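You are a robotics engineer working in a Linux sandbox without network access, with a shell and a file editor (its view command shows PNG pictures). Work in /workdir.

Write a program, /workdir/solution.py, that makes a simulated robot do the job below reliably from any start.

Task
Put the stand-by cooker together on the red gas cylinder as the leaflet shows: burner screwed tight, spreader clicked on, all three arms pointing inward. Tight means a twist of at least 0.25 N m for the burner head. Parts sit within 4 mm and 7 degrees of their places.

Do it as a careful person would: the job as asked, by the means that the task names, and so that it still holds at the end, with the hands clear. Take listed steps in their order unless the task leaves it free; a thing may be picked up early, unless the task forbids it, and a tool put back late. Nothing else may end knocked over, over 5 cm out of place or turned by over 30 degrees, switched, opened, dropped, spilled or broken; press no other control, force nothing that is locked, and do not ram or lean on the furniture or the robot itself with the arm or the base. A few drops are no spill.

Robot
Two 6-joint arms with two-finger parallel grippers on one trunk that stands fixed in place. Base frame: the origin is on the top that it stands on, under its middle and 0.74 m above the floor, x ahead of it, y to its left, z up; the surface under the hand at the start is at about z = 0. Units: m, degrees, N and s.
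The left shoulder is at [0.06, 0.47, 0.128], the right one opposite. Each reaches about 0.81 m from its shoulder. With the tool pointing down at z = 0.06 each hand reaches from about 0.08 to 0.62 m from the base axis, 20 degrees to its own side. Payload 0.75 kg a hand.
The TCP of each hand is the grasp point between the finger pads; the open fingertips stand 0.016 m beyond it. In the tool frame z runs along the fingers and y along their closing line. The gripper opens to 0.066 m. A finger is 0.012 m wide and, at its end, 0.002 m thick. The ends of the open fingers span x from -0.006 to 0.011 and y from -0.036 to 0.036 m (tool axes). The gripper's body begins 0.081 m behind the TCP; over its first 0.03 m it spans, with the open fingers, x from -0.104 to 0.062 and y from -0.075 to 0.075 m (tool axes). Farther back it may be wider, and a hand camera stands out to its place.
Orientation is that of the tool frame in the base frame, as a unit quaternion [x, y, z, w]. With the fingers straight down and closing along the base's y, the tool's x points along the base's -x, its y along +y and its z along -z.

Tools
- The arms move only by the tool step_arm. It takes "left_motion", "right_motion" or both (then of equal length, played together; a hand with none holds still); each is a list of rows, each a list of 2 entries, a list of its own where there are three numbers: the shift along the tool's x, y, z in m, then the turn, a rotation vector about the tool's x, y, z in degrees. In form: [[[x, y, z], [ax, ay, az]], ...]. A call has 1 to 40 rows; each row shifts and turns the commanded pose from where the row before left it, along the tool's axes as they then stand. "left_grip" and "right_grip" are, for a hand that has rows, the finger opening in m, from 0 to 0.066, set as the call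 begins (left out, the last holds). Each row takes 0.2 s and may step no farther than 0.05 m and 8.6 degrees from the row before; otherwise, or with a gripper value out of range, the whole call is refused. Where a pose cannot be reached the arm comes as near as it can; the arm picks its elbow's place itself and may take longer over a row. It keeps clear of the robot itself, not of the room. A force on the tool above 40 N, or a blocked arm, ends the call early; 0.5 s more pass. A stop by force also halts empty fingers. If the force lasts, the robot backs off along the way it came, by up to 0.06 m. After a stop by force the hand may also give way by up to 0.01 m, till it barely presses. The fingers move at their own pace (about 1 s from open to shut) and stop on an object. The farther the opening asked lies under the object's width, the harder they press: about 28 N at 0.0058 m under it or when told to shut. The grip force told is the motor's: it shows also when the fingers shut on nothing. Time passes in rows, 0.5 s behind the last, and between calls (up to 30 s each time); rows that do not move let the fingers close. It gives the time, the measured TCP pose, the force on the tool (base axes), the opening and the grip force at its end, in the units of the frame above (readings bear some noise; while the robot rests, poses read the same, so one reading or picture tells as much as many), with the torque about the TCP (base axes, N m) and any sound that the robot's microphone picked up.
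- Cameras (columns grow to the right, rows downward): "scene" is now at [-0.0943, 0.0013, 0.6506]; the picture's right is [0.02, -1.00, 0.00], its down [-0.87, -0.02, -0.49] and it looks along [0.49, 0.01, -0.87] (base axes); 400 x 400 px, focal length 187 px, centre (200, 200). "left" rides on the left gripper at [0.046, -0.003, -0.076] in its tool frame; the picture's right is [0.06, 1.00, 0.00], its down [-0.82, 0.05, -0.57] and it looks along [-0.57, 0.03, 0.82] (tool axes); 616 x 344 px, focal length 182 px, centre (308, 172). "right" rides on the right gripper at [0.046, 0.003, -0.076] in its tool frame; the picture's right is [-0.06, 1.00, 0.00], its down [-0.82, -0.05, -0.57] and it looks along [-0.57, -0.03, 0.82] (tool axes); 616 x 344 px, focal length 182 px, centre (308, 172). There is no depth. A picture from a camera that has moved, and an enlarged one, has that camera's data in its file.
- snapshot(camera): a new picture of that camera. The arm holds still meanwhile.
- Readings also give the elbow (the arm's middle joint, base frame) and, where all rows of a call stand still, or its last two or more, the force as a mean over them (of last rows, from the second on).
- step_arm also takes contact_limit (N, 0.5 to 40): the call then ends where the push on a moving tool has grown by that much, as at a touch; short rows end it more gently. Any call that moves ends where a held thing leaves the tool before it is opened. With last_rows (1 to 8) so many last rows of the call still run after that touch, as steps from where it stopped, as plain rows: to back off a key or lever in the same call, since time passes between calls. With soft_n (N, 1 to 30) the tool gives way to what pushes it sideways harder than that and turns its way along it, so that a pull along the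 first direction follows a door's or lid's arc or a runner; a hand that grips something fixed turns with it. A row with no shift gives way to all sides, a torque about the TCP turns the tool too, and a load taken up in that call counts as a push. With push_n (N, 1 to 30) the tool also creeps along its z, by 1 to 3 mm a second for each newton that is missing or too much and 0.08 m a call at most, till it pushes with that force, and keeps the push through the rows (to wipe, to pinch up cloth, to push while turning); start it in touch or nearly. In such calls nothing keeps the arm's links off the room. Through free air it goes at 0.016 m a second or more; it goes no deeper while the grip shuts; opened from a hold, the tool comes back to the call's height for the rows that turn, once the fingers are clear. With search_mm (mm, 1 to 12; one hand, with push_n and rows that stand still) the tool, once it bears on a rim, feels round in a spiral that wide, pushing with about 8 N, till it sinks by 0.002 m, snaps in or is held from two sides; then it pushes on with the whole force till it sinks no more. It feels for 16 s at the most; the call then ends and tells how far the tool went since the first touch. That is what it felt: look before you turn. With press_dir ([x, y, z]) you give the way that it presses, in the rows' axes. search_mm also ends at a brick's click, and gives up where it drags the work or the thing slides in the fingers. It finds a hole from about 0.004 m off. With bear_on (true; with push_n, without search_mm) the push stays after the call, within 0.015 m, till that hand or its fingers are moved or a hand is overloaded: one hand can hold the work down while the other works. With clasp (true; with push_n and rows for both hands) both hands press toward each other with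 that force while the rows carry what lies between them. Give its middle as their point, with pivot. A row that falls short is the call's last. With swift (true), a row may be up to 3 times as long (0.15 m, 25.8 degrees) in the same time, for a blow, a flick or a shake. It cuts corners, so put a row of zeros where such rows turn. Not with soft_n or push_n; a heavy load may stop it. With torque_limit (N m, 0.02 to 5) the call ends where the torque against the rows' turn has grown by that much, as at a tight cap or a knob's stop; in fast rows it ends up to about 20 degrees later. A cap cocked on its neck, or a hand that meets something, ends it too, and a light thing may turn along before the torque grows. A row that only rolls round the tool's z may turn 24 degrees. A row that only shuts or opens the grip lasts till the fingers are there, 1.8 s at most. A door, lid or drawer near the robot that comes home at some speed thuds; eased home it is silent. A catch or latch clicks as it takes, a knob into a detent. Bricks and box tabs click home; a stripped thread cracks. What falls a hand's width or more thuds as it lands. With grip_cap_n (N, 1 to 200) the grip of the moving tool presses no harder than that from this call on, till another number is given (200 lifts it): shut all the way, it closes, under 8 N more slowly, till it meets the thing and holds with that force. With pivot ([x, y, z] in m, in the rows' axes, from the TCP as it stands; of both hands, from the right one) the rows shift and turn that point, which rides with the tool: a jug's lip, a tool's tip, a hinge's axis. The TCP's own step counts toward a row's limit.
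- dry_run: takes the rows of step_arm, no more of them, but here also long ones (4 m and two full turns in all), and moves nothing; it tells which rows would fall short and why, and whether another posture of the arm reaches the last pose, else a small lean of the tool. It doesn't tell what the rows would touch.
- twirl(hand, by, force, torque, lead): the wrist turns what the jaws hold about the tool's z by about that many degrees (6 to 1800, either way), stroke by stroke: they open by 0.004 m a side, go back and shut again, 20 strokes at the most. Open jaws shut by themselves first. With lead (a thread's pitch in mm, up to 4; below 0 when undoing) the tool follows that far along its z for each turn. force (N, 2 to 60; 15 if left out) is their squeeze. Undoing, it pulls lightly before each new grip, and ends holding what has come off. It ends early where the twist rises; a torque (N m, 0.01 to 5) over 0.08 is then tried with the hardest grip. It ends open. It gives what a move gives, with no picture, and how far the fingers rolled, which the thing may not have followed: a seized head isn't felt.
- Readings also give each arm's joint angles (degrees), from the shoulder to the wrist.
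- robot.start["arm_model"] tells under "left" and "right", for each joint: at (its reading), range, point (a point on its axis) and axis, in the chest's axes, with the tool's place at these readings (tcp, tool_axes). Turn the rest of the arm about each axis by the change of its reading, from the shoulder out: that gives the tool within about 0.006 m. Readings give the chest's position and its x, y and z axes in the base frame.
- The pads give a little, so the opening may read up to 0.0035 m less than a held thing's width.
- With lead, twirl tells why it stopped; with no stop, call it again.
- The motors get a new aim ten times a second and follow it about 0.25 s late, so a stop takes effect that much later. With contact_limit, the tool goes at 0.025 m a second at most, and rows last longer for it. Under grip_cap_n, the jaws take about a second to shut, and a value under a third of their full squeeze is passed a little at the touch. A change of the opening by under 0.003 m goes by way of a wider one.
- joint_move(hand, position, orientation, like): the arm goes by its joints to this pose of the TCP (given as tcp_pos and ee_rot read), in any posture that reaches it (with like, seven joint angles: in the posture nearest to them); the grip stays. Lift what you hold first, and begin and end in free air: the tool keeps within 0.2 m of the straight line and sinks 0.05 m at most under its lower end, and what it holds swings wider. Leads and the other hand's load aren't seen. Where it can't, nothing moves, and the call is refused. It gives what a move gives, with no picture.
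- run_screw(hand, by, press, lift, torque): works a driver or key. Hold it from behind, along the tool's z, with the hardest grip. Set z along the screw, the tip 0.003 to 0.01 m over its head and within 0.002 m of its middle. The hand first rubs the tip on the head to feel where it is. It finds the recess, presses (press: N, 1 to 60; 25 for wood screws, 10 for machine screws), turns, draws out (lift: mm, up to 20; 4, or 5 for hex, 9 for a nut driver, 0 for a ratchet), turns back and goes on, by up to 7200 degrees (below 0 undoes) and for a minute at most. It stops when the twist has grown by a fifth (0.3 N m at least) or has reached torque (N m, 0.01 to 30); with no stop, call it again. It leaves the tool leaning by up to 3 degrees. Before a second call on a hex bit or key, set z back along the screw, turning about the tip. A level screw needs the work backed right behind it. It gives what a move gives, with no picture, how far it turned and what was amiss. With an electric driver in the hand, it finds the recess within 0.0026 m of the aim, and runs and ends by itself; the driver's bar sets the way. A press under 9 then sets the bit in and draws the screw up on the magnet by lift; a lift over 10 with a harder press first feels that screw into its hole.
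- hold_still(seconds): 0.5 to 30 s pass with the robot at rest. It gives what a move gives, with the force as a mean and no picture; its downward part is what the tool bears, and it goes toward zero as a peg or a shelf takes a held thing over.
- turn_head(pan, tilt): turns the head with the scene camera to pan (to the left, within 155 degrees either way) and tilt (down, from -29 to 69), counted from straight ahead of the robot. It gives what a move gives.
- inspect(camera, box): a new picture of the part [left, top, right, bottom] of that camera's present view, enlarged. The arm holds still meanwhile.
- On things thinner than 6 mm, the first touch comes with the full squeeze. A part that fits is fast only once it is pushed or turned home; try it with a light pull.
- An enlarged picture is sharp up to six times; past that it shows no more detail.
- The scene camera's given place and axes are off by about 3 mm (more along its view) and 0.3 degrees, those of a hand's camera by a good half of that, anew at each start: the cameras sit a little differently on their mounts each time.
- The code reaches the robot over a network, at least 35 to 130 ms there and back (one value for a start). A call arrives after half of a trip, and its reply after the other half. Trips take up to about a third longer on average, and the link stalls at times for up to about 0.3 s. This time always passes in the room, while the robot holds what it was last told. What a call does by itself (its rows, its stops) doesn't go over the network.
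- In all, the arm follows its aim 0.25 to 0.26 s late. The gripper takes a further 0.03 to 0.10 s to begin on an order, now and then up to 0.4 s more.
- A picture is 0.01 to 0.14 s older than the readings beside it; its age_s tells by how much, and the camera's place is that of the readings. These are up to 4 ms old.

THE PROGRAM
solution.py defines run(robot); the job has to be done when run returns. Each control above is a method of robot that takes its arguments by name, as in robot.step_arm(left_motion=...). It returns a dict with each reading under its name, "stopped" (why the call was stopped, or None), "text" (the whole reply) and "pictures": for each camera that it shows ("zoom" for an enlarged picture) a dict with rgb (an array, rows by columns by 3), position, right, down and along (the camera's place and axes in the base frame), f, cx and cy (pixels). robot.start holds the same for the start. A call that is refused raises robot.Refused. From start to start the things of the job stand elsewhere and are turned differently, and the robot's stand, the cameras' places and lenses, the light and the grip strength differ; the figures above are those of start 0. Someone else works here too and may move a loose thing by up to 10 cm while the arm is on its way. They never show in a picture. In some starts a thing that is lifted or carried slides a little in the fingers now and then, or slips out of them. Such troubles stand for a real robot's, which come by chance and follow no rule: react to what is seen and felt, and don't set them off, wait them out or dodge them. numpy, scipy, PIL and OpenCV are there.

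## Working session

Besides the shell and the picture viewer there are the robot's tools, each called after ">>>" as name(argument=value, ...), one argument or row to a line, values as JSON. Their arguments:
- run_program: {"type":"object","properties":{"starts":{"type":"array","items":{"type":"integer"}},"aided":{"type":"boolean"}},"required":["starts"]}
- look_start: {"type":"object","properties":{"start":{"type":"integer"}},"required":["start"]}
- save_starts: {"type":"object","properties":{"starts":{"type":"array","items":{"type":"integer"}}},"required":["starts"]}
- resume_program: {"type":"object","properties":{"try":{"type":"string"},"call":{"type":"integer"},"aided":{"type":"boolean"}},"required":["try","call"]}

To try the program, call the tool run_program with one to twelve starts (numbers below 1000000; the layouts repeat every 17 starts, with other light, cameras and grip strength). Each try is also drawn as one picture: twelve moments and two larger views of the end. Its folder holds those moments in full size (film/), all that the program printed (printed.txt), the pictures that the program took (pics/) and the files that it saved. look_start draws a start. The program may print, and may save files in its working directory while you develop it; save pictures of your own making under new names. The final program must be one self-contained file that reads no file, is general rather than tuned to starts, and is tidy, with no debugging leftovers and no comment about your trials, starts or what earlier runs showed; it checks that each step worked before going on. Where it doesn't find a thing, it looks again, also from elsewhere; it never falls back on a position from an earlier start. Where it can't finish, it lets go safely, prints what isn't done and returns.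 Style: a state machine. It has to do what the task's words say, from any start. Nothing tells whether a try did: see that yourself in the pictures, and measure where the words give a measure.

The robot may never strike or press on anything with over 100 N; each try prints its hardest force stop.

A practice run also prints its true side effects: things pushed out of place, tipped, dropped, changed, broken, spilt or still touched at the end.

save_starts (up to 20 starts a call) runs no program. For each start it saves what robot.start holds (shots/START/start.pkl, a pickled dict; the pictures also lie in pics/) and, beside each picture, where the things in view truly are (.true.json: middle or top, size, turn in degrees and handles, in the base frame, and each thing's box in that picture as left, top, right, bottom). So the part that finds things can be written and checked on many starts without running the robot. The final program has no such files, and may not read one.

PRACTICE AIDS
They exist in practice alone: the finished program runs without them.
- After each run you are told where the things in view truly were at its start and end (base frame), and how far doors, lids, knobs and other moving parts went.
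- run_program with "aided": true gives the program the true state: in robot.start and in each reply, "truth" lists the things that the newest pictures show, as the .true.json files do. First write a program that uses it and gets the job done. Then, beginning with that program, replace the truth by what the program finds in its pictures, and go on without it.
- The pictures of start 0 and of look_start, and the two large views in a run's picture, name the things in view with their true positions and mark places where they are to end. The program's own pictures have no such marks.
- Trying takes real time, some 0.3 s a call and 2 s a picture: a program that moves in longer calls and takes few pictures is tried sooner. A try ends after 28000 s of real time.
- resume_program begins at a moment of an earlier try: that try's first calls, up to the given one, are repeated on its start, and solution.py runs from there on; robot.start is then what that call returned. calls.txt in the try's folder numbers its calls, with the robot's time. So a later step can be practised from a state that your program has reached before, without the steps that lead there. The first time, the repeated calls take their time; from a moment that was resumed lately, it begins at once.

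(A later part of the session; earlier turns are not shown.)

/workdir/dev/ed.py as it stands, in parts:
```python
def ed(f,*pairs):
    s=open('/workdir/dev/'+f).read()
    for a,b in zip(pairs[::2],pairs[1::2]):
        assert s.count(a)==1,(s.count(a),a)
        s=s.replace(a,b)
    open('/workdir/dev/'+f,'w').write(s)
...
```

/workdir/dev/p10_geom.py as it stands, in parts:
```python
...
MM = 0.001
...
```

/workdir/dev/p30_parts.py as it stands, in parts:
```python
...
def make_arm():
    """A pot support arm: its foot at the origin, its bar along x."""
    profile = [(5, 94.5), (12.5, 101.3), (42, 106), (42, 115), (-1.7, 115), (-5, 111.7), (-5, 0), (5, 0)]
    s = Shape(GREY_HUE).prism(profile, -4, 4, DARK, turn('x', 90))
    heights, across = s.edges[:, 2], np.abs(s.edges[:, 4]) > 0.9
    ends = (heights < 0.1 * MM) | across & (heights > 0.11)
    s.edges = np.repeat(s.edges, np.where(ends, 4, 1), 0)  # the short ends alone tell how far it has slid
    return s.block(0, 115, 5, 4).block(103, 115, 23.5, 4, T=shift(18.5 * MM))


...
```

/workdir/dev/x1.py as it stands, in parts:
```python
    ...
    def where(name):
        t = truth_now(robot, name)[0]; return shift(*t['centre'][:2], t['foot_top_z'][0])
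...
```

```bash
cd /workdir/dev; cat p95_job.py
```

```text
# ---------------------------------------------------------------------------- the job

class Job:
    """The state machine.  Each state is a method that gives the next state; a setback leads to recover."""

    HEAD_ANGLES = [(8, 55), (25, 50), (-10, 62)]
    DITHER = np.array([(0, 0), (0, 0), (1, 0), (-1, 0), (0, 1), (0, -1), (1.5, 1.5), (-1.5, -1.5), (1.5, -1.5), (-1.5, 1.5)]) * MM
    CRUISE = 0.25  # the height at which a hand crosses the table
    TIGHT = 0.55  # the twist (N m) read at which the burner head is taken to be tight
    PATIENCE = 10  # how many setbacks a step may have

    def __init__(self, robot):
        self.robot, self.scene, self.camera = robot, Scene(), HeadCamera(robot)
        self.hands = [Hand(robot, name) for name in ('right', 'left')]
        self.planner = Planner(self.scene, self.hands)
        self.hand, self.move, self.origin, self.trouble = self.hands[0], None, None, None
        self.closeup, self.calibrated, self.setbacks = None, [], Counter()

    def run(self):
        state = self.survey
        while state:
            try:
                state = state()
            except (Setback, self.robot.Refused) as trouble:
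                print(f'{state.__name__}: {trouble}')
                self.trouble, step = trouble, (self.undone + [None])[0]
                self.setbacks[step] += 1
                if self.setbacks[step] > self.PATIENCE:
                    state = None if state == self.give_up else self.give_up
                else:
                    state = getattr(self, getattr(trouble, 'remedy', 'recover'))
        print('Not done: ' + ', '.join(self.undone) if self.undone else 'The cooker is put together.')

    @property
    def undone(self):
        scene = self.scene
        steps = [('wind shield on the stud', scene.shield in scene.mounted), ('burner head on the stud', scene.head in scene.mounted),
                 ('burner head screwed tight', scene.tight), ('flame spreader clicked on', scene.spreader in scene.mounted)]
        steps += [(f'arm {k + 1} in its socket', k < sum(arm in scene.mounted for arm in scene.arms)) for k in range(3)]
        return [name for name, done in steps if not done]

    # ---- getting about

    def travel(self, goal, grip=None):
        """Takes the working hand, with what it holds, through free air to a posture; to a low one it comes from above."""
        hand, room = self.hand, self.scene.room()
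        carried = [np.pad(apply(part.T, part.shape.skin), ((0, 0), (0, 1))) for part in self.scene.held if part.parent is hand.body]
        balls = np.vstack([hand_balls(max(hand.value('width'), grip or 0)), *carried])

        def clearance(q):
            return room.clearance(hand.balls_at(q, balls))

        stops, end = [hand.joints, goal], hand.pose_at(goal)
        over = hand.joints_near(shift(z=self.CRUISE - end[2, 3]) @ end)
        if end[2, 3] + 0.06 < self.CRUISE < hand.pose[2, 3] + 0.02 and np.isfinite(strain(over)) and clearance(over[None])[0] > 0.02:
            stops.insert(1, over)
        route = [q for start, stop in zip(stops, stops[1:]) for q in find_route(start, stop, clearance)]
        if hand.adrift:
            hand.resync()
        hand.follow(route, grip=grip)

    def park(self):
        if not self.hand.parked:
            self.travel(Hand.PARK)
            self.hand.parked = True

    def use(self, hand):
        if hand is not self.hand:
            self.park()
            self.hand = hand

    def withdraw(self, part):
        """Lets a part go and draws the hand back along its fingers."""
        self.hand.grip(part.parting)
        self.hand.line(part.backed(self.hand.pose), 0.012)

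    # ---- finding things

    def survey(self):
        """Seeks all loose things with the head's camera."""
        scene = self.scene
        for hand in self.hands:
            self.use(hand)
            self.park()
        for angles in self.HEAD_ANGLES:
            self.camera.face(*angles)
            tiles = [self.camera.view(points) for points in Scene.TILES]
            scene.spot(scene.leaflet, self.camera, [self.camera.whole])
            found = scene.spot(scene.cylinder, self.camera, tiles)
            if found:
                self.camera.correct(scene.cylinder)
            scene.spot(scene.tray, self.camera, [self.camera.whole])
            scene.spot(scene.holder, self.camera, tiles[::-1])
            for part in scene.parts:
                if part.parent is None and not (part.strayed and not part.known and scene.recall(part, self.camera)):
                    scene.spot(part, self.camera, tiles)
            if found and scene.holder.known and scene.leaflet.known:
                break
        if not found:
            raise Lost(scene.cylinder)
        for part in scene.parts:
            if part.parent is scene.cylinder and scene.seated(part, loose=True):
                scene.mount(part)
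        return self.calibrate

    def calibrate(self):
        """Learns each hand's errors from four unlike views of the cylinder."""
        cylinder = self.scene.cylinder
        for hand in self.hands:
            if hand in self.calibrated:
                continue
            self.use(hand)
            options, chosen, looks = self.planner.views(hand, cylinder, apply(cylinder.T, [0, 0, 0.14]), 0.22), [], []
            for _ in range(min(4, len(options))):
                chosen.append(max(options, key=lambda o: min([np.linalg.norm(o[1] - c[1]) for c in chosen], default=0) / 30 - o[0]))
            for _, q, _ in sorted(chosen, key=lambda option: option[1][5]):
                self.travel(q, 0.066)
                looks.append((hand.view(), hand.joints))
            if len(looks) < 3 or hand.calibrate(looks, Body(self.scene.whole(cylinder), cylinder.T)) > 4:
                raise Setback(f'the {hand.name} hand could not be calibrated')
            self.calibrated.append(hand)
        return self.choose

    def search(self, thing):
        """Seeks a thing with the hands' cameras: first behind the cylinder, then all over the table."""
        behind = self.scene.cylinder.T[:3, 3] * 1.6 + 0.05 * UP
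        for point in [behind, *itertools.product((0.45, 0.2), (0.25, 0.0, -0.2), (0.05,))]:
            options = [(o[0] + 3 * (1 - o[2][2]), (hand, o[1])) for hand in self.hands for o in self.planner.views(hand, thing, np.array(point), 0.26)]
            if options:
                hand, q = cheapest(options, '')
                self.use(hand)
                self.travel(q)
                if self.scene.spot(thing, hand, [hand.view()]):
                    return
        raise Setback(f'the {thing.name} was not found')

    # ---- the steps

    def choose(self):
        """Goes to the leaflet's first step that isn't done."""
        scene = self.scene
        if scene.held:
            return self.carry
        if scene.head in scene.mounted and not scene.tight:
            return self.screw
        loose = [part for part in scene.parts if part not in scene.mounted]
        if not loose:
            return self.finish
        for part in loose if loose[0] in scene.arms else loose[:1]:
            if not part.located:
                self.search(part.chain[-1])
            if part.parent is scene.cylinder and part.crown and (part in scene.arms or not part.pressed):
                self.move = self.planner.pressing(part)
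                return self.press
        self.move = self.planner.arm_move() if loose[0] in scene.arms else self.planner.move(loose[0])
        return self.pick

    def approach(self, part, grasp, focus):
        """Brings the open fingers round a part; focus is the part, or the thing that it sits on."""
        hand, planned = self.hand, part.poised
        self.travel(hand.joints_near(part.backed(planned @ grasp)), part.opening)
        self.scene.sight(hand, focus)
        if gap(planned, part.poised)[1] > 12:
            raise Turned(f'the {part.name} lies otherwise than planned for')
        hand.line(part.backed(part.poised @ grasp), 0.012)
        for back in (0.022, 0.0):
            hand.line(part.poised @ grasp @ shift(z=-back), 0.006)
            self.behold(part, focus)
        for _ in range(2):
            if gap(hand.pose, part.poised @ grasp)[0] > 2 * MM:
                hand.centre(np.zeros(3), (part.poised @ grasp)[:3, 3], 1.0 * MM, tries=3)
                self.behold(part, focus)
        if (inv(hand.pose) @ part.poised @ grasp)[2, 3] > 3.5 * MM:
            raise Setback(f'the fingers are held up beside the {part.name}')

    def behold(self, part, focus):
        """Checks from close by where a part is."""
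        view = self.hand.view(margin(apply(part.world, part.shape.corners), 0.025 if focus is not part else 0.008))
        matches = self.scene.refine([view], {focus: (2, np.minimum(focus.sway, 1.0) + 0.3)}, (2, 1.2, 0.8, 0.5))
        if max(matches.values()) < 0.4:
            raise Lost(focus)
        if matches[part] < 0.25:
            raise Lost(part)

    def close_on(self, part):
        self.hand.grip(0)
        if not self.holds(part):
            raise Setback(f'the fingers did not get hold of the {part.name}')

    def pick(self):
        hand, part, spin, grasp, _ = self.move
        self.use(hand)
        self.approach(part, spin @ grasp, part.chain[-1])
        self.close_on(part)
        self.origin, part.pressed = (part.parent, part.world), False
        off = inv(hand.pose) @ part.world @ spin @ grasp
        part.place(hand.pose @ pose(off[:3, 3] * [1, 0, 1], rotvec(off) * [0, 1, 0]) @ inv(grasp), hand.body)
        if part in self.scene.mounted:
            self.scene.mounted.remove(part)
        return self.lift

    def lift(self):
        """Raises the part in stages; an arm is put back if it slides in the fingers or takes the holder along."""
        (hand, part), (base, origin), start = self.move[:2], self.origin, self.hand.pose
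        up = base.world[:3, 2] if base else UP
        for height in part.lifts:
            hand.line(pose(height * up) @ start, 0.008)
            view = self.gauge()
            risen = (part.world - origin)[:3, 3] @ up
            slid = base and (hand.pose - start)[:3, 3] @ up - risen > 0.01 and risen < 0.042
            if slid or base is self.scene.holder and self.scene.hoisted(view, height):
                hand.line(pose(-max(risen, 0) * up) @ hand.pose, 0.005)
                part.place(origin, base)
                self.withdraw(part)
                raise Setback(f'the {part.name} slid in the fingers' if slid else 'the holder came up with the arm')
        return self.carry

    def holds(self, part):
        return part.widths[0] < self.hand.value('width') < part.widths[1]

    def gauge(self):
        """Checks that the part is in the fingers, and how; gives the view."""
        hand, part = self.move[:2]
        if not self.holds(part):
            raise Setback(f'the {part.name} is no longer held')
        view = hand.view(margin(apply(part.world, part.shape.corners), part.slide))
        if self.scene.gauge(view, part, self.move.grasp) < 0.3:
            raise Setback(f'the {part.name} is not seen in the fingers')
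        return view

    def holding_at(self, height):
        """The tool pose that has the held part over its place, with its foot at a height on the cylinder."""
        return self.scene.cylinder.world @ self.move.place @ shift(z=height) @ inv(self.move.part.T)

    def carry(self):
        self.use(self.move.hand)
        self.move = self.planner.onward(self.move)
        if self.move.place is None:
            return self.lay
        self.travel(self.planner.lookout(self.move))
        self.scene.sight(self.hand, self.scene.cylinder)
        self.travel(self.hand.joints_near(self.holding_at(self.move.part.entry + HOVER)))
        self.gauge()
        return self.mate

    @property
    def foot(self):
        """Where the held part's foot is, counted from its place and from the cylinder's bottom."""
        return (inv(self.scene.cylinder.world @ self.move.place) @ self.move.part.world)[:3, 3]

    def look(self):
        """Measures the held part against the cylinder; gives its foot."""
        hand, part, scene = self.hand, self.move.part, self.scene
        place = scene.cylinder.world @ self.move.place
        views = [hand.view(margin(apply(part.world, part.shape.corners), 0.04)), hand.view(margin(apply(place, [[0, 0, part.entry]]), 0.03))]
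        matches = scene.refine(views, {part: (0.5, 0.5), scene.cylinder: (1.0, 0.2)})
        if matches.pop(part) < 0.3:
            raise Setback(f'the {part.name} has moved in the fingers')
        if max(matches.values()) < 0.25 or part in scene.arms and matches[scene.socket_at(self.move.place)] < 0.5:
            raise Lost(scene.cylinder)
        self.closeup = views[1]
        return self.foot

    def mate(self):
        """Sets the part on with light pecks, till it is seen to have entered."""
        hand, part, rise = self.hand, self.move.part, 2.5 * MM
        hand.snapped = False
        for offset in self.DITHER:
            hand.line(self.holding_at(part.entry + 3 * rise), 0.006)
            foot = self.look()
            for _ in range(4):
                sinking = hand.slopes(part.T[:3, 3])[1]
                target = apply(self.scene.cylinder.world @ self.move.place, [*offset, part.entry]) + sinking / sinking[2] * rise
                miss = target - part.world[:3, 3]
                if np.linalg.norm(miss[:2]) < 0.5 * MM and abs(miss[2]) < 1.5 * MM:
                    break
                hand.centre(part.T[:3, 3], target, 0.3 * MM)
                foot = self.look()
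            hand.dip(part.T[:3, 3], foot[2] - part.entry + 4.5 * MM)
            if self.look()[2] < part.entry - 2.2 * MM:
                return self.click if part is self.scene.spreader else self.lower
            hand.line(shift(z=3 * rise) @ hand.pose, 0.006)
            self.gauge()
        raise Setback(f'the {part.name} would not go in')

    def lower(self):
        """Lowers the part that has entered, a little at a time."""
        hand, part, stalls = self.hand, self.move.part, 0
        while stalls < 3:
            before = self.foot[2]
            if part in self.scene.arms and before < part.entry - 0.014 and not self.scene.sheathed(self.closeup, part):
                raise Lost(self.scene.cylinder)
            if before < part.release + 2 * MM:
                return self.release
            hand.glide(hand.straight(self.holding_at(max(before - 0.009, part.release - MM))), 0.003, pause=3)
            stalls += before - self.look()[2] < 2 * MM
        raise Setback(f'the {part.name} sticks on its way down')

    def push(self):
        """Pushes straight down: a spreader ever harder till it is heard to snap, an arm just lightly."""
        hand, part = self.move[:2]
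        for force in (14, 19, 25) if part is self.scene.spreader else (8,):
            if not hand.snapped:
                hand.rest(12, push_n=force, press_dir=(-UP @ hand.pose[:3, :3]).tolist())
        if part is self.scene.spreader:
            self.scene.clicked = hand.snapped

    def click(self):
        self.push()
        return self.release

    def press(self):
        """Pushes a part that sits in its place, but isn't home, down with the shut fingertips."""
        hand, part, _, grasp, _ = self.move
        self.use(hand)
        self.travel(hand.joints_near(part.backed(part.poised @ grasp)), part.parting)
        self.scene.sight(hand, self.scene.cylinder)
        hand.grip(0)
        over = shift(z=0.012) @ part.poised @ grasp
        hand.line(over, 0.008)
        hand.centre(np.zeros(3), over[:3, 3], MM, tries=4)
        hand.snapped, part.pressed = False, True
        self.push()
        hand.line(part.backed(hand.pose), 0.012)
        hand.grip(part.parting)
        return self.check

    def release(self):
        part, place = self.move.part, self.move.place
        height = min((inv(self.scene.cylinder.world) @ part.world)[2, 3], part.release)
        part.place(self.scene.cylinder.world @ place @ shift(z=height if part is self.scene.head else part.seat), self.scene.cylinder)
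        self.withdraw(part)
        return self.check

    def inspect(self, part, place, loose):
        """Sees that a part sits in its place."""
        hand, scene = self.hand, self.scene
        scene.sight(hand, scene.cylinder)
        if scene.fathom(hand.view(margin(apply(part.world, part.shape.corners), 0.015)), part, place) < 0.35:
            raise Lost(part)
        if not scene.seated(part, loose):
            raise Setback(f'the {part.name} does not sit right')
        scene.mount(part)

    def check(self):
        self.inspect(self.move.part, self.move.place, loose=True)
        return self.choose

    def lay(self):
        """Lays down a part that can't go to its place as it is held; this counts as a setback."""
        self.put_down()
        raise Laid(f'the {self.move.part.name} has to be taken anew')

    def put_down(self):
        hand, part = self.move[:2]
        self.use(hand)
        tool = self.planner.laying(hand, part)
        self.travel(hand.joints_for(shift(z=0.06) @ tool))
        hand.glide(hand.straight(tool), 0.004, pause=3)
        self.scene.lose(part)
        hand.grip(part.opening)
        hand.follow(hand.straight(shift(z=0.06) @ tool), 0.01)

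    def screw(self):
        """Turns the burner head clockwise, stroke by stroke, till it resists."""
        scene, head = self.scene, self.scene.head
        hand, grasp, first, last = self.planner.stroke()
        self.use(hand)
        head.expect(turn('z', -heading(scene.cylinder.T[:3, 0])) @ shift(z=head.T[2, 3]), head.play)
        self.approach(head, turn('z', first) @ grasp, scene.cylinder)
        total = 0
        while total < 2600:
            self.close_on(head)
            tight, turned = self.wind(first - last)
            total += max(turned, 60)
            head.expect(shift(z=max(-head.pitch * turned / 360, head.seat - head.T[2, 3])) @ head.T, head.play)
            if tight:
                self.withdraw(head)
                self.inspect(head, np.eye(4), loose=False)
                scene.tight = True
                return self.choose
            hand.grip(head.opening)
            hand.follow(self.arc(turned, 0.0), 0.03)
            self.behold(head, scene.cylinder)
            spin = turn('z', first - heading(head.world[:3, 0]))
            hand.line(head.world @ spin @ grasp, 0.004)
        raise Setback('the burner head does not get tight')

    def arc(self, degrees, lead):
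        """Joint waypoints that swing the tool round the cylinder's axis."""
        C, start = self.scene.cylinder.world, self.hand.pose
        swings = np.linspace(0, degrees, int(abs(degrees) / 10) + 2)[1:]
        return self.hand.trace([C @ shift(z=lead * (Head.pitch * a / 360 - MM)) @ turn('z', a) @ inv(C) @ start for a in swings])

    def wind(self, stroke):
        """Turns the gripped head by one stroke; tells whether it has come tight, and by how much it turned."""
        hand, start, turned = self.hand, heading(self.hand.pose[:3, 1]), 0.0
        for _ in range(8):
            stopped = hand.glide(self.arc(turned - stroke, 1.0), 0.03, pause=2, torque_limit=0.25)
            if stopped and 'torque' not in stopped:
                raise Setback(f'the {hand.name} hand was stopped: {stopped}')
            turned = wrap(start - heading(hand.pose[:3, 1]) - stroke / 2) + stroke / 2
            tight = bool(stopped) and self.tighten(stroke - turned + 6)
            turned = wrap(start - heading(hand.pose[:3, 1]) - stroke / 2) + stroke / 2
            if tight or not stopped or turned > stroke - 15:
                break
        return tight, turned

    def tighten(self, most):
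        """Turns on in small steps while the twist rises, by so many degrees at most; tells whether the head has come tight."""
        hand, highest = self.hand, 0.0
        axis = hand.reading @ inv(hand.pose) @ self.scene.cylinder.world
        for turned in range(2, int(min(most, 40)), 2):
            stopped = hand.play([axis @ turn('z', -2) @ inv(axis) @ hand.aim] * 4)
            highest = max(highest, hand.twist)
            if stopped or highest > self.TIGHT or turned >= 8 and highest < 0.25:
                break
        return highest > self.TIGHT

    # ---- ends and setbacks

    def finish(self):
        """Takes the hands away and sees that all parts are still on the cylinder."""
        scene = self.scene
        self.park()
        self.camera.face(*self.HEAD_ANGLES[0])
        if not scene.spot(scene.cylinder, self.camera, [self.camera.view(points) for points in Scene.TILES]):
            raise Lost(scene.cylinder)
        view = self.camera.view(margin(apply(scene.cylinder.world, scene.whole(scene.cylinder).corners), 0.01))
        matches = scene.refine([view], {scene.cylinder: (2, 1)})
        for part in (scene.shield, scene.spreader, *scene.arms):
            if matches[part] < 0.15:
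                raise Lost(part)

    def recover(self):
        """Gets the hand clear, with its part if it still has it, and looks at everything anew."""
        hand, scene = self.hand, self.scene
        self.planner.shunned.append(hand.pose)
        if isinstance(self.trouble, Lost):
            scene.lose(self.trouble.thing)
        carried = [part for part in scene.held if part.parent is hand.body]
        if carried and not self.holds(carried[0]):
            scene.lose(carried.pop())
        if hand.pose[2, 3] < 0.3 and not hand.parked:
            if not carried:
                hand.grip(min(0.066, max(hand.value('width') + 0.012, 0.02)))
            clear = shift(z=0.045) @ hand.pose if carried else hand.pose @ shift(z=-0.06)
            hand.glide(hand.straight(clear), 0.01, pause=3)
        return self.survey

    def give_up(self):
        self.recover()
        if self.scene.held:
            self.put_down()
        self.park()


def run(robot):
    Job(robot).run()
```

```bash
cd /workdir/dev; cat t_slide.py; echo ------; cat t_s3.py; echo ------; cat snap.py; echo -----; cat xlog.py; echo ----; cat xres.py; cat ed.py
```

```text
import os; os.environ['OMP_NUM_THREADS']=os.environ['OPENBLAS_NUM_THREADS']='1'
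from snap import *
import re,sys,time
from multiprocessing import Pool
cv2.setNumThreads(1)
cases=[]
for run in sorted(sum((glob.glob(f'/workdir/runs/{p}_*') for p in ('032','035')),[])):
    st=None;arm=False
    for l in open(run+'/log.txt'):
        if l.startswith('=='):
            st=l.split()[1]
            if st=='pick': arm='pot support' in l; n=0
        elif l.startswith('  gauge') and arm and st in('lift','carry'):
            n+=1
            if float(l.split()[1])>0.68: cases.append((run.split('/')[-1],int(l.split()[-1][1:]),st,n))
rng=np.random.default_rng(1)
C=[c for c in cases if c[2]=='carry']; Lf=[c for c in cases if c[2]=='lift']
sel=[C[i] for i in rng.permutation(len(C))[:36]]+[Lf[i] for i in rng.permutation(len(Lf))[:18]]
def one(a):
    (run,k,st,n),dz=a
    sc,v,d=loadsnap(run,k); part=sc.held[0]; W=part.world; g=d['grasp']
    part.place(shift(z=dz*MM)@W@g@turn('y',(0,3,-3,6)[k%4] if dz else 0)@inv(g))
    like=sc.gauge(v,part,g)
    e=(part.world-W)[:3,3]/MM; ray=unit(W[:3,3]-v.camera[:3,3])
    return run[-7:],k,st,n,'F' if abs(g[1,1])>.9 else 'E',dz,round(like,2),round(e@ray,1),round(np.linalg.norm(e-(e@ray)*ray),1),round(gap(W,part.world)[1],1)
if __name__=='__main__':
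    jobs=[(c,dz) for i,c in enumerate(sel) for dz in (0,(3,6,10,16,24)[i%5])]
    t=time.time(); R=Pool(2).map(one,jobs,1)
    for kind in 'FE':
        for moved in (0,1):
            r=[x for x in R if x[4]==kind and (x[5]>0)==moved]; good=[x for x in r if x[8]<1.5 and abs(x[7])<4]
            a=np.array([x[6:] for x in good]); print(kind,'moved' if moved else 'still',len(good),'/',len(r),'like min',a[:,0].min(),'mean',a.mean(0).round(2),'sd',a.std(0).round(2))
            for x in r:
                if x not in good: print('    ',*x)
    for dz in (0,): print('265:',[one((('035_start265',k,'carry',4),0))[6:] for k in (90,97)], round(time.time()-t))
------
from snap import *
import all as A
ims=[]
_s=A.sweep
def sw(*a,**k):
    r=_s(*a,**k); print('   ',[(round(float(m),2),((b.T@inv(g)-W)[:3,3]/MM).round().tolist(),round(gap(b.T@inv(g),W)[1])) for m,b in r]); return r
A.sweep=sw
for run,k,dz in (('032_start253',63,24),('032_start240',119,3),('032_start230',119,24),('032_start234',68,16)):
    sc,v,d=loadsnap(run,k); part=sc.held[0]; W=part.world; g=d['grasp']; oth=sc.cast(v,[part])
    print(run,'true',round(v.likeness(part,oth),2)); ims.append(draw(v,[part],oth,size=(190,600),pad=25))
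    part.place(shift(z=dz*MM)@W@g@turn('y',(0,3,-3,6)[k%4] if dz else 0)@inv(g))
    print(round(sc.gauge(v,part,g),2)); ims.append(draw(v,[part],oth,size=(190,600),pad=25))
sheet(ims)
------
from all import *
import glob as _gl
def loadsnap(run,k):
    d=pickle.load(open(_gl.glob(f'/workdir/runs/{run}*/v{k:03d}.pkl')[0],'rb'))
    hb=Body(make_fingers(d['width']),d['carrier']); sc=Scene()
    v=View(dict(rgb=cv2.imdecode(d['rgb'],1),f=d['f'],cx=d['c'][0],cy=d['c'][1]),hb,d['mount'])
    for t,(W,loc,par) in zip(sc.things,d['things']):
        t.place(W,hb if par=='hand' else None if par is None else sc.things[par]); t.known=loc and par is None
    return sc,v,d
def crop(v,point,half,out=400,bodies=(),others=()):
    c=v.project(np.array([point]))[0]; r=half*v.f/apply(inv(v.camera),point)[2]; k=out/(2*r)
    M=np.array([[k,0,out/2-k*(c[0]-.5)-.5],[0,k,out/2-k*(c[1]-.5)-.5]]); im=cv2.warpAffine(v.rgb,M,(out,out),flags=cv2.INTER_CUBIC)
    im=np.clip((im/255.)**.75*255,0,255).astype(np.uint8)
    for i,b in enumerate(bodies):
        for p in v.marks(b.world,v.outline(b,[*bodies,*others,v.carrier]))[0]:
            q=(p-c)*k+out/2-.5
            if np.abs(q).max()<1e4: cv2.circle(im,(int(q[0]*16),int(q[1]*16)),18,[(0,255,0),(0,255,255),(255,0,255),(255,255,0)][i%4],-1,cv2.LINE_AA,4)
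    return im
def v6(T): return np.r_[T[:3,3]/MM,rotvec(T)/DEG].round(1)
-----


# ======== dev logging (not part of the final program)
import pickle, time, traceback, functools
np.set_printoptions(precision=1, suppress=True, linewidth=200)
LOG = None
JOB = [None]
NCALL = [0]
def log(*a):
    global LOG
    if LOG is None: LOG = open('log.txt', 'w')
    print(*a, file=LOG, flush=True)
def v6(T): return np.r_[T[:3, 3] / MM, rotvec(T) / DEG]
NV = [0]
def show(view, bodies, name=''):
    im = cv2.resize(view.rgb, None, fx=1.3, fy=1.3, interpolation=cv2.INTER_CUBIC)
    for i, b in enumerate(bodies):
        rows = view.outline(b, [*bodies, view.carrier])
        for p in view.marks(b.world, rows)[0]:
            q = p * 1.3 - 0.5
            if np.abs(q).max() < 1e4: cv2.circle(im, (int(q[0] * 16), int(q[1] * 16)), 13, [(0, 255, 0), (0, 255, 255), (255, 0, 255), (255, 255, 0)][i % 4], -1, cv2.LINE_AA, 4)
    NV[0] += 1
    cv2.imwrite(f'v{NV[0]:03d}_{name.replace(" ", "")}.jpg', im[..., ::-1], [cv2.IMWRITE_JPEG_QUALITY, 85])
    return f'v{NV[0]:03d}'
def snap(view, name):
    sc = JOB[0].scene
    tag = show(view, [t for t in sc.things if t.located or t.parent is not None and t.parent.parent is None and not isinstance(t.parent, Thing)], name)
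    pickle.dump(dict(rgb=cv2.imencode('.png', view.rgb)[1], f=view.f, c=view.centre, carrier=view.carrier.world, mount=view.mount, width=JOB[0].hand.value('width'),
                     things=[(t.world, t.located, sc.things.index(t.parent) if t.parent in sc.things else None if t.parent is None else 'hand') for t in sc.things],
                     grasp=JOB[0].move and JOB[0].move.grasp), open(f'{tag}.pkl', 'wb'))
    return tag
def patch(cls, name):
    def deco(f):
        old = getattr(cls, name)
        @functools.wraps(old)
        def new(self, *a, **k): return f(old, self, *a, **k)
        setattr(cls, name, new)
    return deco
class Counting:
    def __init__(self, robot): self._r = robot
    def __getattr__(self, n):
        f = getattr(self._r, n)
        if n in ('start', 'Refused') or not callable(f): return f
        def g(**k):
            NCALL[0] += 1
            r = f(**k)
            if 'truth' in r:
                for t in r['truth']: TRUTH[t['name']] = t
            return r
        return g
TRUTH = {}
@patch(Hand, 'call')
def _(old, h, control, **k):
    r = old(h, control, **k)
    extra = [l for l in h.reply['text'].split('\n') if 'heard' in l or 'push' in l or 'felt' in l]
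    opts = {a: b for a, b in k.items() if a in ('contact_limit', 'torque_limit', 'push_n') or 'grip' in a}
    log(f"      #{NCALL[0]} {h.name[0]} {control[:4]}{len(k.get(h.name + '_motion', []))} {opts or ''} t={h.reply['t']:.0f} p={h.pose[:3, 3] / MM} F={np.array(h.value('ft_force'))} tw={h.twist:.2f} r={h.joints[5]:.1f} w={h.value('width') / MM:.1f} {(r or '')[:200]} {extra or ''}")
    return r
@patch(Hand, 'glide')
def _(old, h, route, *a, **k):
    q0 = h.joints; r = old(h, route, *a, **k)
    f = lambda v: ' '.join(f'{x:.2f}' for x in v)
    last = route[-2] if len(route) > 1 else q0
    log(f"        J {h.name[0]} {int(bool(r))} {int(bool(JOB[0].scene.held))} q {f(h.joints)} went {f(route[-1] - last)} lag {f(h.linkage.inverse(h.aim) - h.joints)} err {f(h.joints - route[-1])} mm {(h.pose - h.pose_at(route[-1]))[:3, 3] / MM}")
    return r
for _n in 'survey calibrate search choose pick lift lay carry mate lower click release check screw wind tighten press finish recover give_up'.split():
    if hasattr(Job, _n):
        @patch(Job, _n)
        def _(old, job, *a, n=_n):
            m = job.move
            log(f"== {n} #{NCALL[0]} t={max(h.reply['t'] for h in job.hands):.0f} real={time.time() - T0[0]:.0f}" + (f" {m.hand.name} {m.part.name} grasp{v6(m.grasp)} place{m.place is not None and v6(m.place)}" if n in ('pick', 'mate', 'press') else ''))
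            try: return old(job, *a)
            except Exception as e:
                log('!!', n, repr(e) if isinstance(e, Setback) else traceback.format_exc()); raise
@patch(Scene, 'spot')
def _(old, sc, thing, camera, views):
    r = old(sc, thing, camera, views); log('  spot', thing.name, r, v6(thing.world)); return r
_sweep = sweep
def sweep(view, shape, poses, shifts, step, *a, **k):
    t = time.time(); r = _sweep(view, shape, poses, shifts, step, *a, **k)
    log(f'     sweep {len(poses)}x{len(shifts)} {time.time() - t:.1f}s', [(round(float(m), 2), (b.T[:3, 3] / MM).round().tolist()) for m, b in r[:3]]); LASTVIEW[0] = view
    return r
LASTVIEW = [None]
_orient = orient
def orient(view, body, *a, **k):
    T = view.carrier.T; r = _orient(view, body, *a, **k); log('   orient', round(r, 2), v6(inv(T) @ view.carrier.T), show(view, [body, view.carrier], 'orient')); return r
@patch(Hand, 'calibrate')
def _(old, h, looks, body):
    r = old(h, looks, body); log('  calibrated', h.name, round(r, 1), h.trim, 'mount', v6(h.mount @ inv(h.read_mount))); return r
@patch(Scene, 'sight')
def _(old, sc, hand, thing, *a, **k):
    T = thing.world
    try: return old(sc, hand, thing, *a, **k)
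    finally: log('  sight', thing.name, v6(thing.world), 'moved', (thing.world - T)[:3, 3] / MM, snap(LASTVIEW[0], 'sight_' + thing.name))
@patch(Scene, 'refine')
def _(old, sc, views, doubts, *a, **k):
    before = [t.T for t in doubts]; r = old(sc, views, doubts, *a, **k)
    log('  refine', [f'{t.name[:4]} {v6(inv(B) @ t.T)}' for t, B in zip(doubts, before)], ' '.join(f'{t.name.split()[-1][:2]}{m * 100:.0f}' for t, m in r.items() if m), snap(views[-1], 'refine')); return r
LIKES = []
@patch(View, 'likeness')
def _(old, v, *a, **k):
    r = old(v, *a, **k); LIKES.append(r); return r
@patch(Scene, 'seek')
def _(old, sc, *a, **k):
    LIKES.clear(); r = old(sc, *a, **k)
    if r != LIKES[0]: log('  JUMP', a[1].name, 'stay', round(LIKES[0], 2), 'to', round(r, 2))
    return r
@patch(Scene, 'gauge')
def _(old, sc, view, part, grasp):
    T = part.T @ grasp; r = old(sc, view, part, grasp); log('  gauge', round(r, 2), v6(T), '->', v6(part.T @ grasp), snap(view, 'gauge')); return r
@patch(Scene, 'fathom')
def _(old, sc, view, part, place):
    r = old(sc, view, part, place); log('  fathom', round(r, 2), v6(inv(place) @ part.T), snap(view, 'fathom')); return r
@patch(Scene, 'hoisted')
def _(old, sc, view, height):
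    r = old(sc, view, height); log('  hoisted', r); return r
@patch(Scene, 'sheathed')
def _(old, sc, view, arm):
    r = old(sc, view, arm); log('  sheathed', r); return r
@patch(Scene, 'swivel')
def _(old, sc, view):
    T = sc.cylinder.T; old(sc, view); d = v6(inv(T) @ sc.cylinder.T)
    if abs(d[5]) > 0.01: log('  SWIVEL', d)
@patch(Scene, 'recall')
def _(old, sc, part, camera):
    r = old(sc, part, camera); log('  recall', part.name, r); return r
@patch(Job, 'look')
def _(old, job):
    r = old(job); log('  LOOK', r / MM, 'tilt', v6(inv(job.scene.cylinder.world @ job.move.place) @ job.move.part.world)[3:]); return r
T0 = [0]
Job.PATIENCE = 6
def run(robot):
    robot = Counting(robot)
    if 'RESUME' in globals():
        robot.start = dict(robot.start, pictures={c: robot.snapshot(camera=c)['pictures'][c] for c in ('left', 'right')})
        if 'arm_model' not in robot.start: robot.start['arm_model'] = pickle.load(open('/workdir/shots/15/start.pkl', 'rb'))['arm_model']
    T0[0] = time.time(); JOB[0] = job = Job(robot)
    for name in globals().get('RESUME', lambda t: ())(robot.start['t']):
        part = getattr(job.scene, name); part.parent = job.scene.cylinder; part.expect(shift(z=part.seat), part.play); job.scene.mounted.append(part)
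        job.scene.tight |= name == 'head'
    try: job.run()
    except Exception: log(traceback.format_exc()); print('CRASH', traceback.format_exc()[-300:])
    finally: log('END', job.undone, dict(job.setbacks), f'real={time.time() - T0[0]:.0f} calls={NCALL[0]}')
----
RESUME = lambda t: ('shield', 'head')[:1 + (t > 400)]
def ed(f,*pairs):
    s=open('/workdir/dev/'+f).read()
    for a,b in zip(pairs[::2],pairs[1::2]):
        assert s.count(a)==1,(s.count(a),a)
        s=s.replace(a,b)
    open('/workdir/dev/'+f,'w').write(s)
def cut(f,a,b,new):
    s=open('/workdir/dev/'+f).read(); assert s.count(a)==1,(s.count(a),a)
    i=s.index(a); j=s.index(b,i+len(a)) if b else len(s)
    open('/workdir/dev/'+f,'w').write(s[:i]+new+s[j:])
```

```bash
cd /workdir/dev; cat all.py; python3 - <<'E'
from ed import *
ed('p30_parts.py',"""    heights, across = s.edges[:, 2], np.abs(s.edges[:, 4]) > 0.9
    ends = (heights < 0.1 * MM) | across & (heights > 0.11)
    s.edges = np.repeat(s.edges, np.where(ends, 4, 1), 0)""","""    heights, across = s.edges[:, 2], np.abs(s.edges[:, 4]) > 0.9
    ends = (heights < 0.1 * MM) | (heights > 0.111) & (across | (s.edges[:, 0] < 10 * MM))
    s.edges = np.repeat(s.edges, np.where(ends, 4, 1), 0)""")
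E
python3 t_slide.py
```

```text
import sys; sys.path.insert(0,'/workdir/dev')
from util import *
from util import grid as gridpic
import glob as _g
for _f in sorted(_g.glob('/workdir/dev/p[0-9]*_*.py')): exec(compile(open(_f).read(),_f,'exec'))
def readpose(r, h):
    T = np.eye(4); T[:3, :3] = Rotation.from_quat(r[h + '_ee_rot']).as_matrix(); T[:3, 3] = r[h + '_tcp_pos']; return T
def start(n): return pickle.load(open(f'/workdir/shots/{n}/start.pkl','rb'))
def tune(make,D,keys,S,sweeps=4,delta=0.5,others=lambda v:(),spreads=(1,.5)):
    for it in range(sweeps):
        for v,b,w in S: b.shape=make(D,b)
        for v,b,w in S: fit([(v,b)],others(v),spreads=spreads)
        def sc(D):
            t=0;n=0
            for v,b,w in S:
                b.shape=make(D,b); rows=v.outline(b,others(v)); px,nr,dp=v.marks(b.world,rows)
                o,c=v.edges_near(px,nr,rows[:,6:9],4.)
                wt=rows[:,9]*v.holds(px)
                t+=w*((c*np.exp(-.5*(o/np.hypot(.8,.3*MM*v.f/dp)[:,None])**2)).max(1)@wt)/wt.sum(); n+=w
            return t/n
        s0=sc(D)
        for k in keys:
            d=delta
            a,c=sc({**D,k:D[k]-d}),sc({**D,k:D[k]+d})
            den=a+c-2*s0
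            x=np.clip((a-c)/(2*den),-2,2) if den<0 else 2*np.sign(c-a)
            s1=sc({**D,k:D[k]+x*d})
            if s1>s0: D[k]+=x*d; s0=s1
        print(round(s0,4),{k:round(float(D[k]),2) for k in keys},flush=True)
    for v,b,w in S: b.shape=make(D,b)
F still 22 / 22 like min 0.69 mean [0.81 0.05 0.16 0.15] sd [0.09 0.14 0.17 0.12]
F moved 19 / 22 like min 0.66 mean [ 0.8  -0.31  0.27  0.81] sd [0.09 0.77 0.32 1.14]
     tart232 68 lift 3 F 10 0.74 14.7 0.5 3.7
     tart253 63 lift 2 F 24 0.65 -25.5 1.9 7.2
     tart234 68 lift 2 F 16 0.88 2.0 2.6 1.5
E still 32 / 32 like min 0.64 mean [ 0.83 -0.07  0.14  0.16] sd [0.08 0.23 0.16 0.14]
E moved 29 / 32 like min 0.64 mean [ 0.84 -0.    0.19  0.67] sd [0.07 0.74 0.3  0.52]
     tart271 86 carry 4 E 3 0.68 2.5 2.9 2.1
     tart237 103 lift 1 E 3 0.73 -2.4 2.7 2.6
     tart230 119 lift 2 E 24 0.68 3.5 3.9 3.7
265: [(np.float64(0.61), np.float64(3.5), np.float64(11.9), np.float64(4.3)), (np.float64(0.66), np.float64(2.9), np.float64(10.7), np.float64(5.9))] 159
```

```bash
cd /workdir/dev; cat t_mate.py; grep -nE '^==|LOOK|refine|gauge|sheathed' ../runs/035_start257/log.txt | sed -n '/v09[0-9]/,/v125/p' | cut -c1-190 | head -70
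```

```text
import glob,re,sys
def mates(run):
    L=open(glob.glob(f'/workdir/runs/{run}')[0]+'/log.txt').read().split('\n'); out=[]; cur=None; tag=None
    for l in L:
        if l.startswith('== mate'):
            m=re.search(r'(left|right) (.*) grasp\[(.*?)\]',l); g=[float(x) for x in m[3].split()]
            kind={'wind shield':'sh','burner head':'he','flame spreader':'sp'}.get(m[2]) or ('F' if abs(g[3])<1 else 'E')
            cur=dict(kind=m[1][0]+kind,g=g,ev=[]); out.append(cur)
        elif l.startswith('== lower') and cur: cur['ev'].append(('lower',0,None))
        elif l.startswith('=='): cur=None
        elif cur and l.startswith('  refine'): tag=int(l.split()[-1][1:])
        elif cur and 'LOOK' in l: cur['ev'].append(('look',tag,[float(x) for x in re.search(r'\[(.*?)\]',l)[1].split()]))
        elif cur and l.startswith('  gauge'): cur['ev'].append(('gauge',int(l.split()[-1][1:]),None))
    return out
if __name__=='__main__':
  for run in sys.argv[1:]:
    for m in mates(run):
        if m['kind'][1] in 'EF' and sum(e[0]=='gauge' for e in m['ev'])>=3:
            print(run,m['kind'],m['g'][2:])
            print('   ',' '.join('\n    ' if k=='gauge' else 'LOWER' if k=='lower' else f'{t}({v[0]},{v[1]},{v[2]-158:.1f})' for k,t,v in m['ev']))
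592:  refine ['pot  [-0. -0.  0.  0.  0. -0.]', 'cyli [-0.1 -0.3 -0.1 -0.   0.  -0. ]'] ar92 cy82 sh73 he57 so89 v090
593:  LOOK [  0.4   0.3 136.6] tilt [ 0.1 -0.2 -0.3]
594:  sheathed True
595:== release #320 t=641 real=1155
599:== check #322 t=645 real=1158
605:== choose #324 t=645 real=1175
606:== pick #324 t=645 real=1176 right pot support arm grasp[ -0.    5.2  71.3 102.8 102.8 -39.5] place[ 75.   0.   0.   0.   0. 180.]
617:  refine ['arm  [ 0.3 -0.1 -0.5  0.  -0.3 -0. ]'] ho68 ar91 v094
620:  refine ['arm  [-0.   0.2  0.1 -0.1 -0.2  0. ]'] ho74 ar90 v095
622:== lift #333 t=671 real=1196
626:  gauge 0.77 [-1.8 -0.  -0.9 -0.   0.5 -0. ] -> [-1.8 -0.  -1.  -0.2  1.1  0.2] v096
632:  gauge 0.8 [-1.8 -0.  -1.  -0.2  1.1  0.2] -> [-1.8 -0.  -1.1 -0.3  1.9  0.3] v097
638:  gauge 0.91 [-1.8 -0.  -1.1 -0.3  1.9  0.3] -> [-1.8 -0.  -1.3 -0.4  2.8  0.3] v098
641:== carry #339 t=682 real=1232
650:  gauge 0.88 [-1.8 -0.  -1.3 -0.4  2.8  0.3] -> [-2.2 -0.1 -0.8 -0.3  1.9  0.3] v100
651:== mate #343 t=694 real=1259 right pot support arm grasp[ -0.    5.2  71.3 102.8 102.8 -39.5] place[ 75.   0.   0.   0.   0. 180.]
654:  refine ['pot  [ 0. -0. -0.  0. -0.  0.]', 'cyli [-0.4  0.3 -0.5 -0.1 -0.1 -0. ]'] ar90 sh75 he64 sp64 ar37 so91 v101
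655:  LOOK [  0.1   1.3 162.3] tilt [ 0.3 -0.   0.5]
668:  refine ['pot  [ 0.   0.3 -0.2 -0.  -0.  -0. ]', 'cyli [ 0. -0. -0. -0. -0. -0.]'] ar95 cy16 sh69 he60 sp57 ar71 so88 v102
669:  LOOK [  0.    1.6 159.2] tilt [-0.5  1.6  1.8]
678:  refine ['pot  [ 0.   0.5 -0.2 -0.  -0.   0. ]', 'cyli [-0.2 -0.2 -0.3 -0.   0.  -0. ]'] ar86 cy17 sh69 he60 sp54 ar72 so90 v103
679:  LOOK [ -0.1   0.5 159.2] tilt [-1.2  2.7  2.2]
681:  refine ['pot  [ 0.   0.4 -0.1 -0.  -0.  -0. ]', 'cyli [-0.  -0.1  0.  -0.  -0.  -0. ]'] ar95 cy16 sh69 he64 sp53 ar73 so90 v104
682:  LOOK [ -0.1   0.8 158.6] tilt [-1.4  2.5  2.4]
686:  gauge 0.83 [-1.1 -0.1 -1.2 -0.4  1.9  0.3] -> [-1.  -0.  -1.7 -0.4  3.3  0.3] v105
689:  refine ['pot  [ 0.1  0.5 -0.3 -0.  -0.1 -0. ]', 'cyli [ 0.4 -0.3  0.4 -0.  -0.  -0. ]'] ar89 cy14 sh75 he66 sp63 ar34 so89 v106
690:  LOOK [ -0.5   2.4 160.7] tilt [ 0.7 -0.   0.1]
703:  refine ['pot  [-0.   0.2 -0.1  0.   0.   0. ]', 'cyli [-0.3  0.   0.1 -0.  -0.  -0. ]'] ar90 cy14 sh78 he64 sp67 ar27 so91 v107
704:  LOOK [ -0.3   1.  158.7] tilt [0.3 0.1 0.3]
717:  refine ['pot  [-0.1  0.3 -0.1  0.   0.1  0. ]', 'cyli [ 0.1 -0.2 -0.  -0.   0.  -0. ]'] ar81 cy16 sh78 he64 sp64 ar34 so89 v108
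718:  LOOK [  0.3  -0.3 158.7] tilt [-0.2  1.1  0.7]
731:  refine ['pot  [ 0.  -0.2  0.2  0.1 -0.   0. ]', 'cyli [ 0.2  0.  -0.2 -0.  -0.  -0. ]'] ar83 cy16 sh76 he65 sp65 ar56 so89 v109
732:  LOOK [  0.2   0.9 161.2] tilt [-0.6  1.8  1. ]
745:  refine ['pot  [ 0.1  0.4 -0.2  0.  -0.1 -0. ]', 'cyli [-0.2  0.   0.3 -0.  -0.  -0. ]'] ar85 cy16 sh75 he62 sp65 ar52 so90 v110
746:  LOOK [ -0.5   0.7 158.6] tilt [-1.  2.  1.]
748:  refine ['pot  [ 0.   0.6 -0.3  0.  -0.   0. ]', 'cyli [ 0. -0. -0. -0. -0. -0.]'] ar79 cy16 sh74 he62 sp68 ar53 so91 v111
749:  LOOK [ -0.6   0.2 158.3] tilt [-1.3  1.9  0.9]
753:  gauge 0.82 [ 0.8 -0.  -2.4 -0.5  3.4  0.4] -> [-0.7 -0.  -1.7 -0.4  2.1  0.3] v112
756:  refine ['pot  [-0.1 -0.1  0.   0.1  0.   0. ]', 'cyli [ 0.  0.  0.  0. -0.  0.]'] ar86 cy15 sh78 he65 sp65 ar22 so88 v113
757:  LOOK [  0.7   1.2 162.7] tilt [ 0.4 -0.1  0.1]
770:  refine ['pot  [ 0.   0.3 -0.2  0.   0.   0. ]', 'cyli [ 0.1  0.1 -0.1  0.  -0.  -0. ]'] ar86 cy15 sh78 he65 sp68 ar16 so88 v114
771:  LOOK [  0.4  -0.1 158.8] tilt [-0.   0.1 -0.4]
784:  refine ['pot  [ 0.   0.4 -0.2  0.  -0.   0. ]', 'cyli [ 0.1  0.1 -0.1  0.  -0.1 -0. ]'] ar79 cy14 sh75 he64 sp64 ar49 so88 v115
785:  LOOK [  2.    0.9 159.2] tilt [-0.8  0.1  0.2]
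798:  refine ['pot  [ 0.  -0.1  0.1  0.1 -0.1  0. ]', 'cyli [ 0.2 -0.  -0.3 -0.   0.  -0. ]'] ar78 cy16 sh76 he64 sp62 ar55 so87 v116
799:  LOOK [  2.7   0.6 160.2] tilt [-1.  -0.1  0.1]
812:  refine ['pot  [-0.1  0.5 -0.2  0.   0.1  0. ]', 'cyli [ 0.  -0.1  0.2 -0.   0.  -0. ]'] ar79 cy16 sh75 he64 sp61 ar56 so89 v117
813:  LOOK [  1.7   0.7 158.9] tilt [-1.7  0.2  0.1]
815:  refine ['pot  [-0.   0.4 -0.1  0.   0.1  0. ]', 'cyli [-0.2 -0.2  0.3 -0.1  0.  -0. ]'] ar79 cy17 sh73 he63 sp70 ar81 so86 v118
816:  LOOK [  1.3  -0.3 158. ] tilt [-2.2 -0.   0. ]
820:  gauge 0.77 [ 0.4 -0.  -2.1 -0.4  2.3  0.2] -> [ 0.4 -0.  -2.6 -0.4  4.   0.3] v119
823:  refine ['pot  [ 0.   0.4 -0.3  0.  -0.   0. ]', 'cyli [-0.1 -0.1 -0.  -0.   0.1 -0. ]'] ar74 cy15 sh81 he66 sp63 ar66 so89 v120
824:  LOOK [  2.    2.2 160.2] tilt [ 0.6 -0.2  0.4]
837:  refine ['pot  [-0.1  0.3 -0.1  0.   0.1  0. ]', 'cyli [-0.2 -0.1  0.  -0.   0.  -0. ]'] ar73 cy16 sh76 he62 sp72 ar55 so91 v121
838:  LOOK [ -1.9   0.3 158.1] tilt [-0.2  0.2 -0.2]
851:  refine ['pot  [ 0.   0.4 -0.1  0.   0.   0. ]', 'cyli [-0.1 -0.2  0.1 -0.   0.  -0. ]'] ar73 cy17 sh77 he64 sp60 ar59 so87 v122
852:  LOOK [ -1.6   1.5 159.4] tilt [-0.6  0.4  0. ]
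865:  refine ['pot  [ 0.3  0.6 -0.3  0.  -0.2 -0. ]', 'cyli [ 0.  -0.1 -0.  -0.   0.  -0. ]'] ar73 cy15 sh76 he66 sp66 ar61 so89 v123
866:  LOOK [ -0.8   1.1 159.2] tilt [-0.8  0.3  0.1]
879:  refine ['pot  [-0.  -0.2  0.3  0.1 -0.   0. ]', 'cyli [ 0. -0. -0. -0.  0. -0.]'] ar73 cy14 sh81 he66 sp63 ar69 so89 v124
880:  LOOK [ -0.2  -0.1 160.2] tilt [-1.2  0.8  0.3]
882:  refine ['pot  [ 0.   0.2 -0.1  0.1 -0.   0. ]', 'cyli [-0.1  0.1  0.1  0.  -0.   0. ]'] ar75 cy19 sh77 he63 sp68 ar63 so91 v125
```

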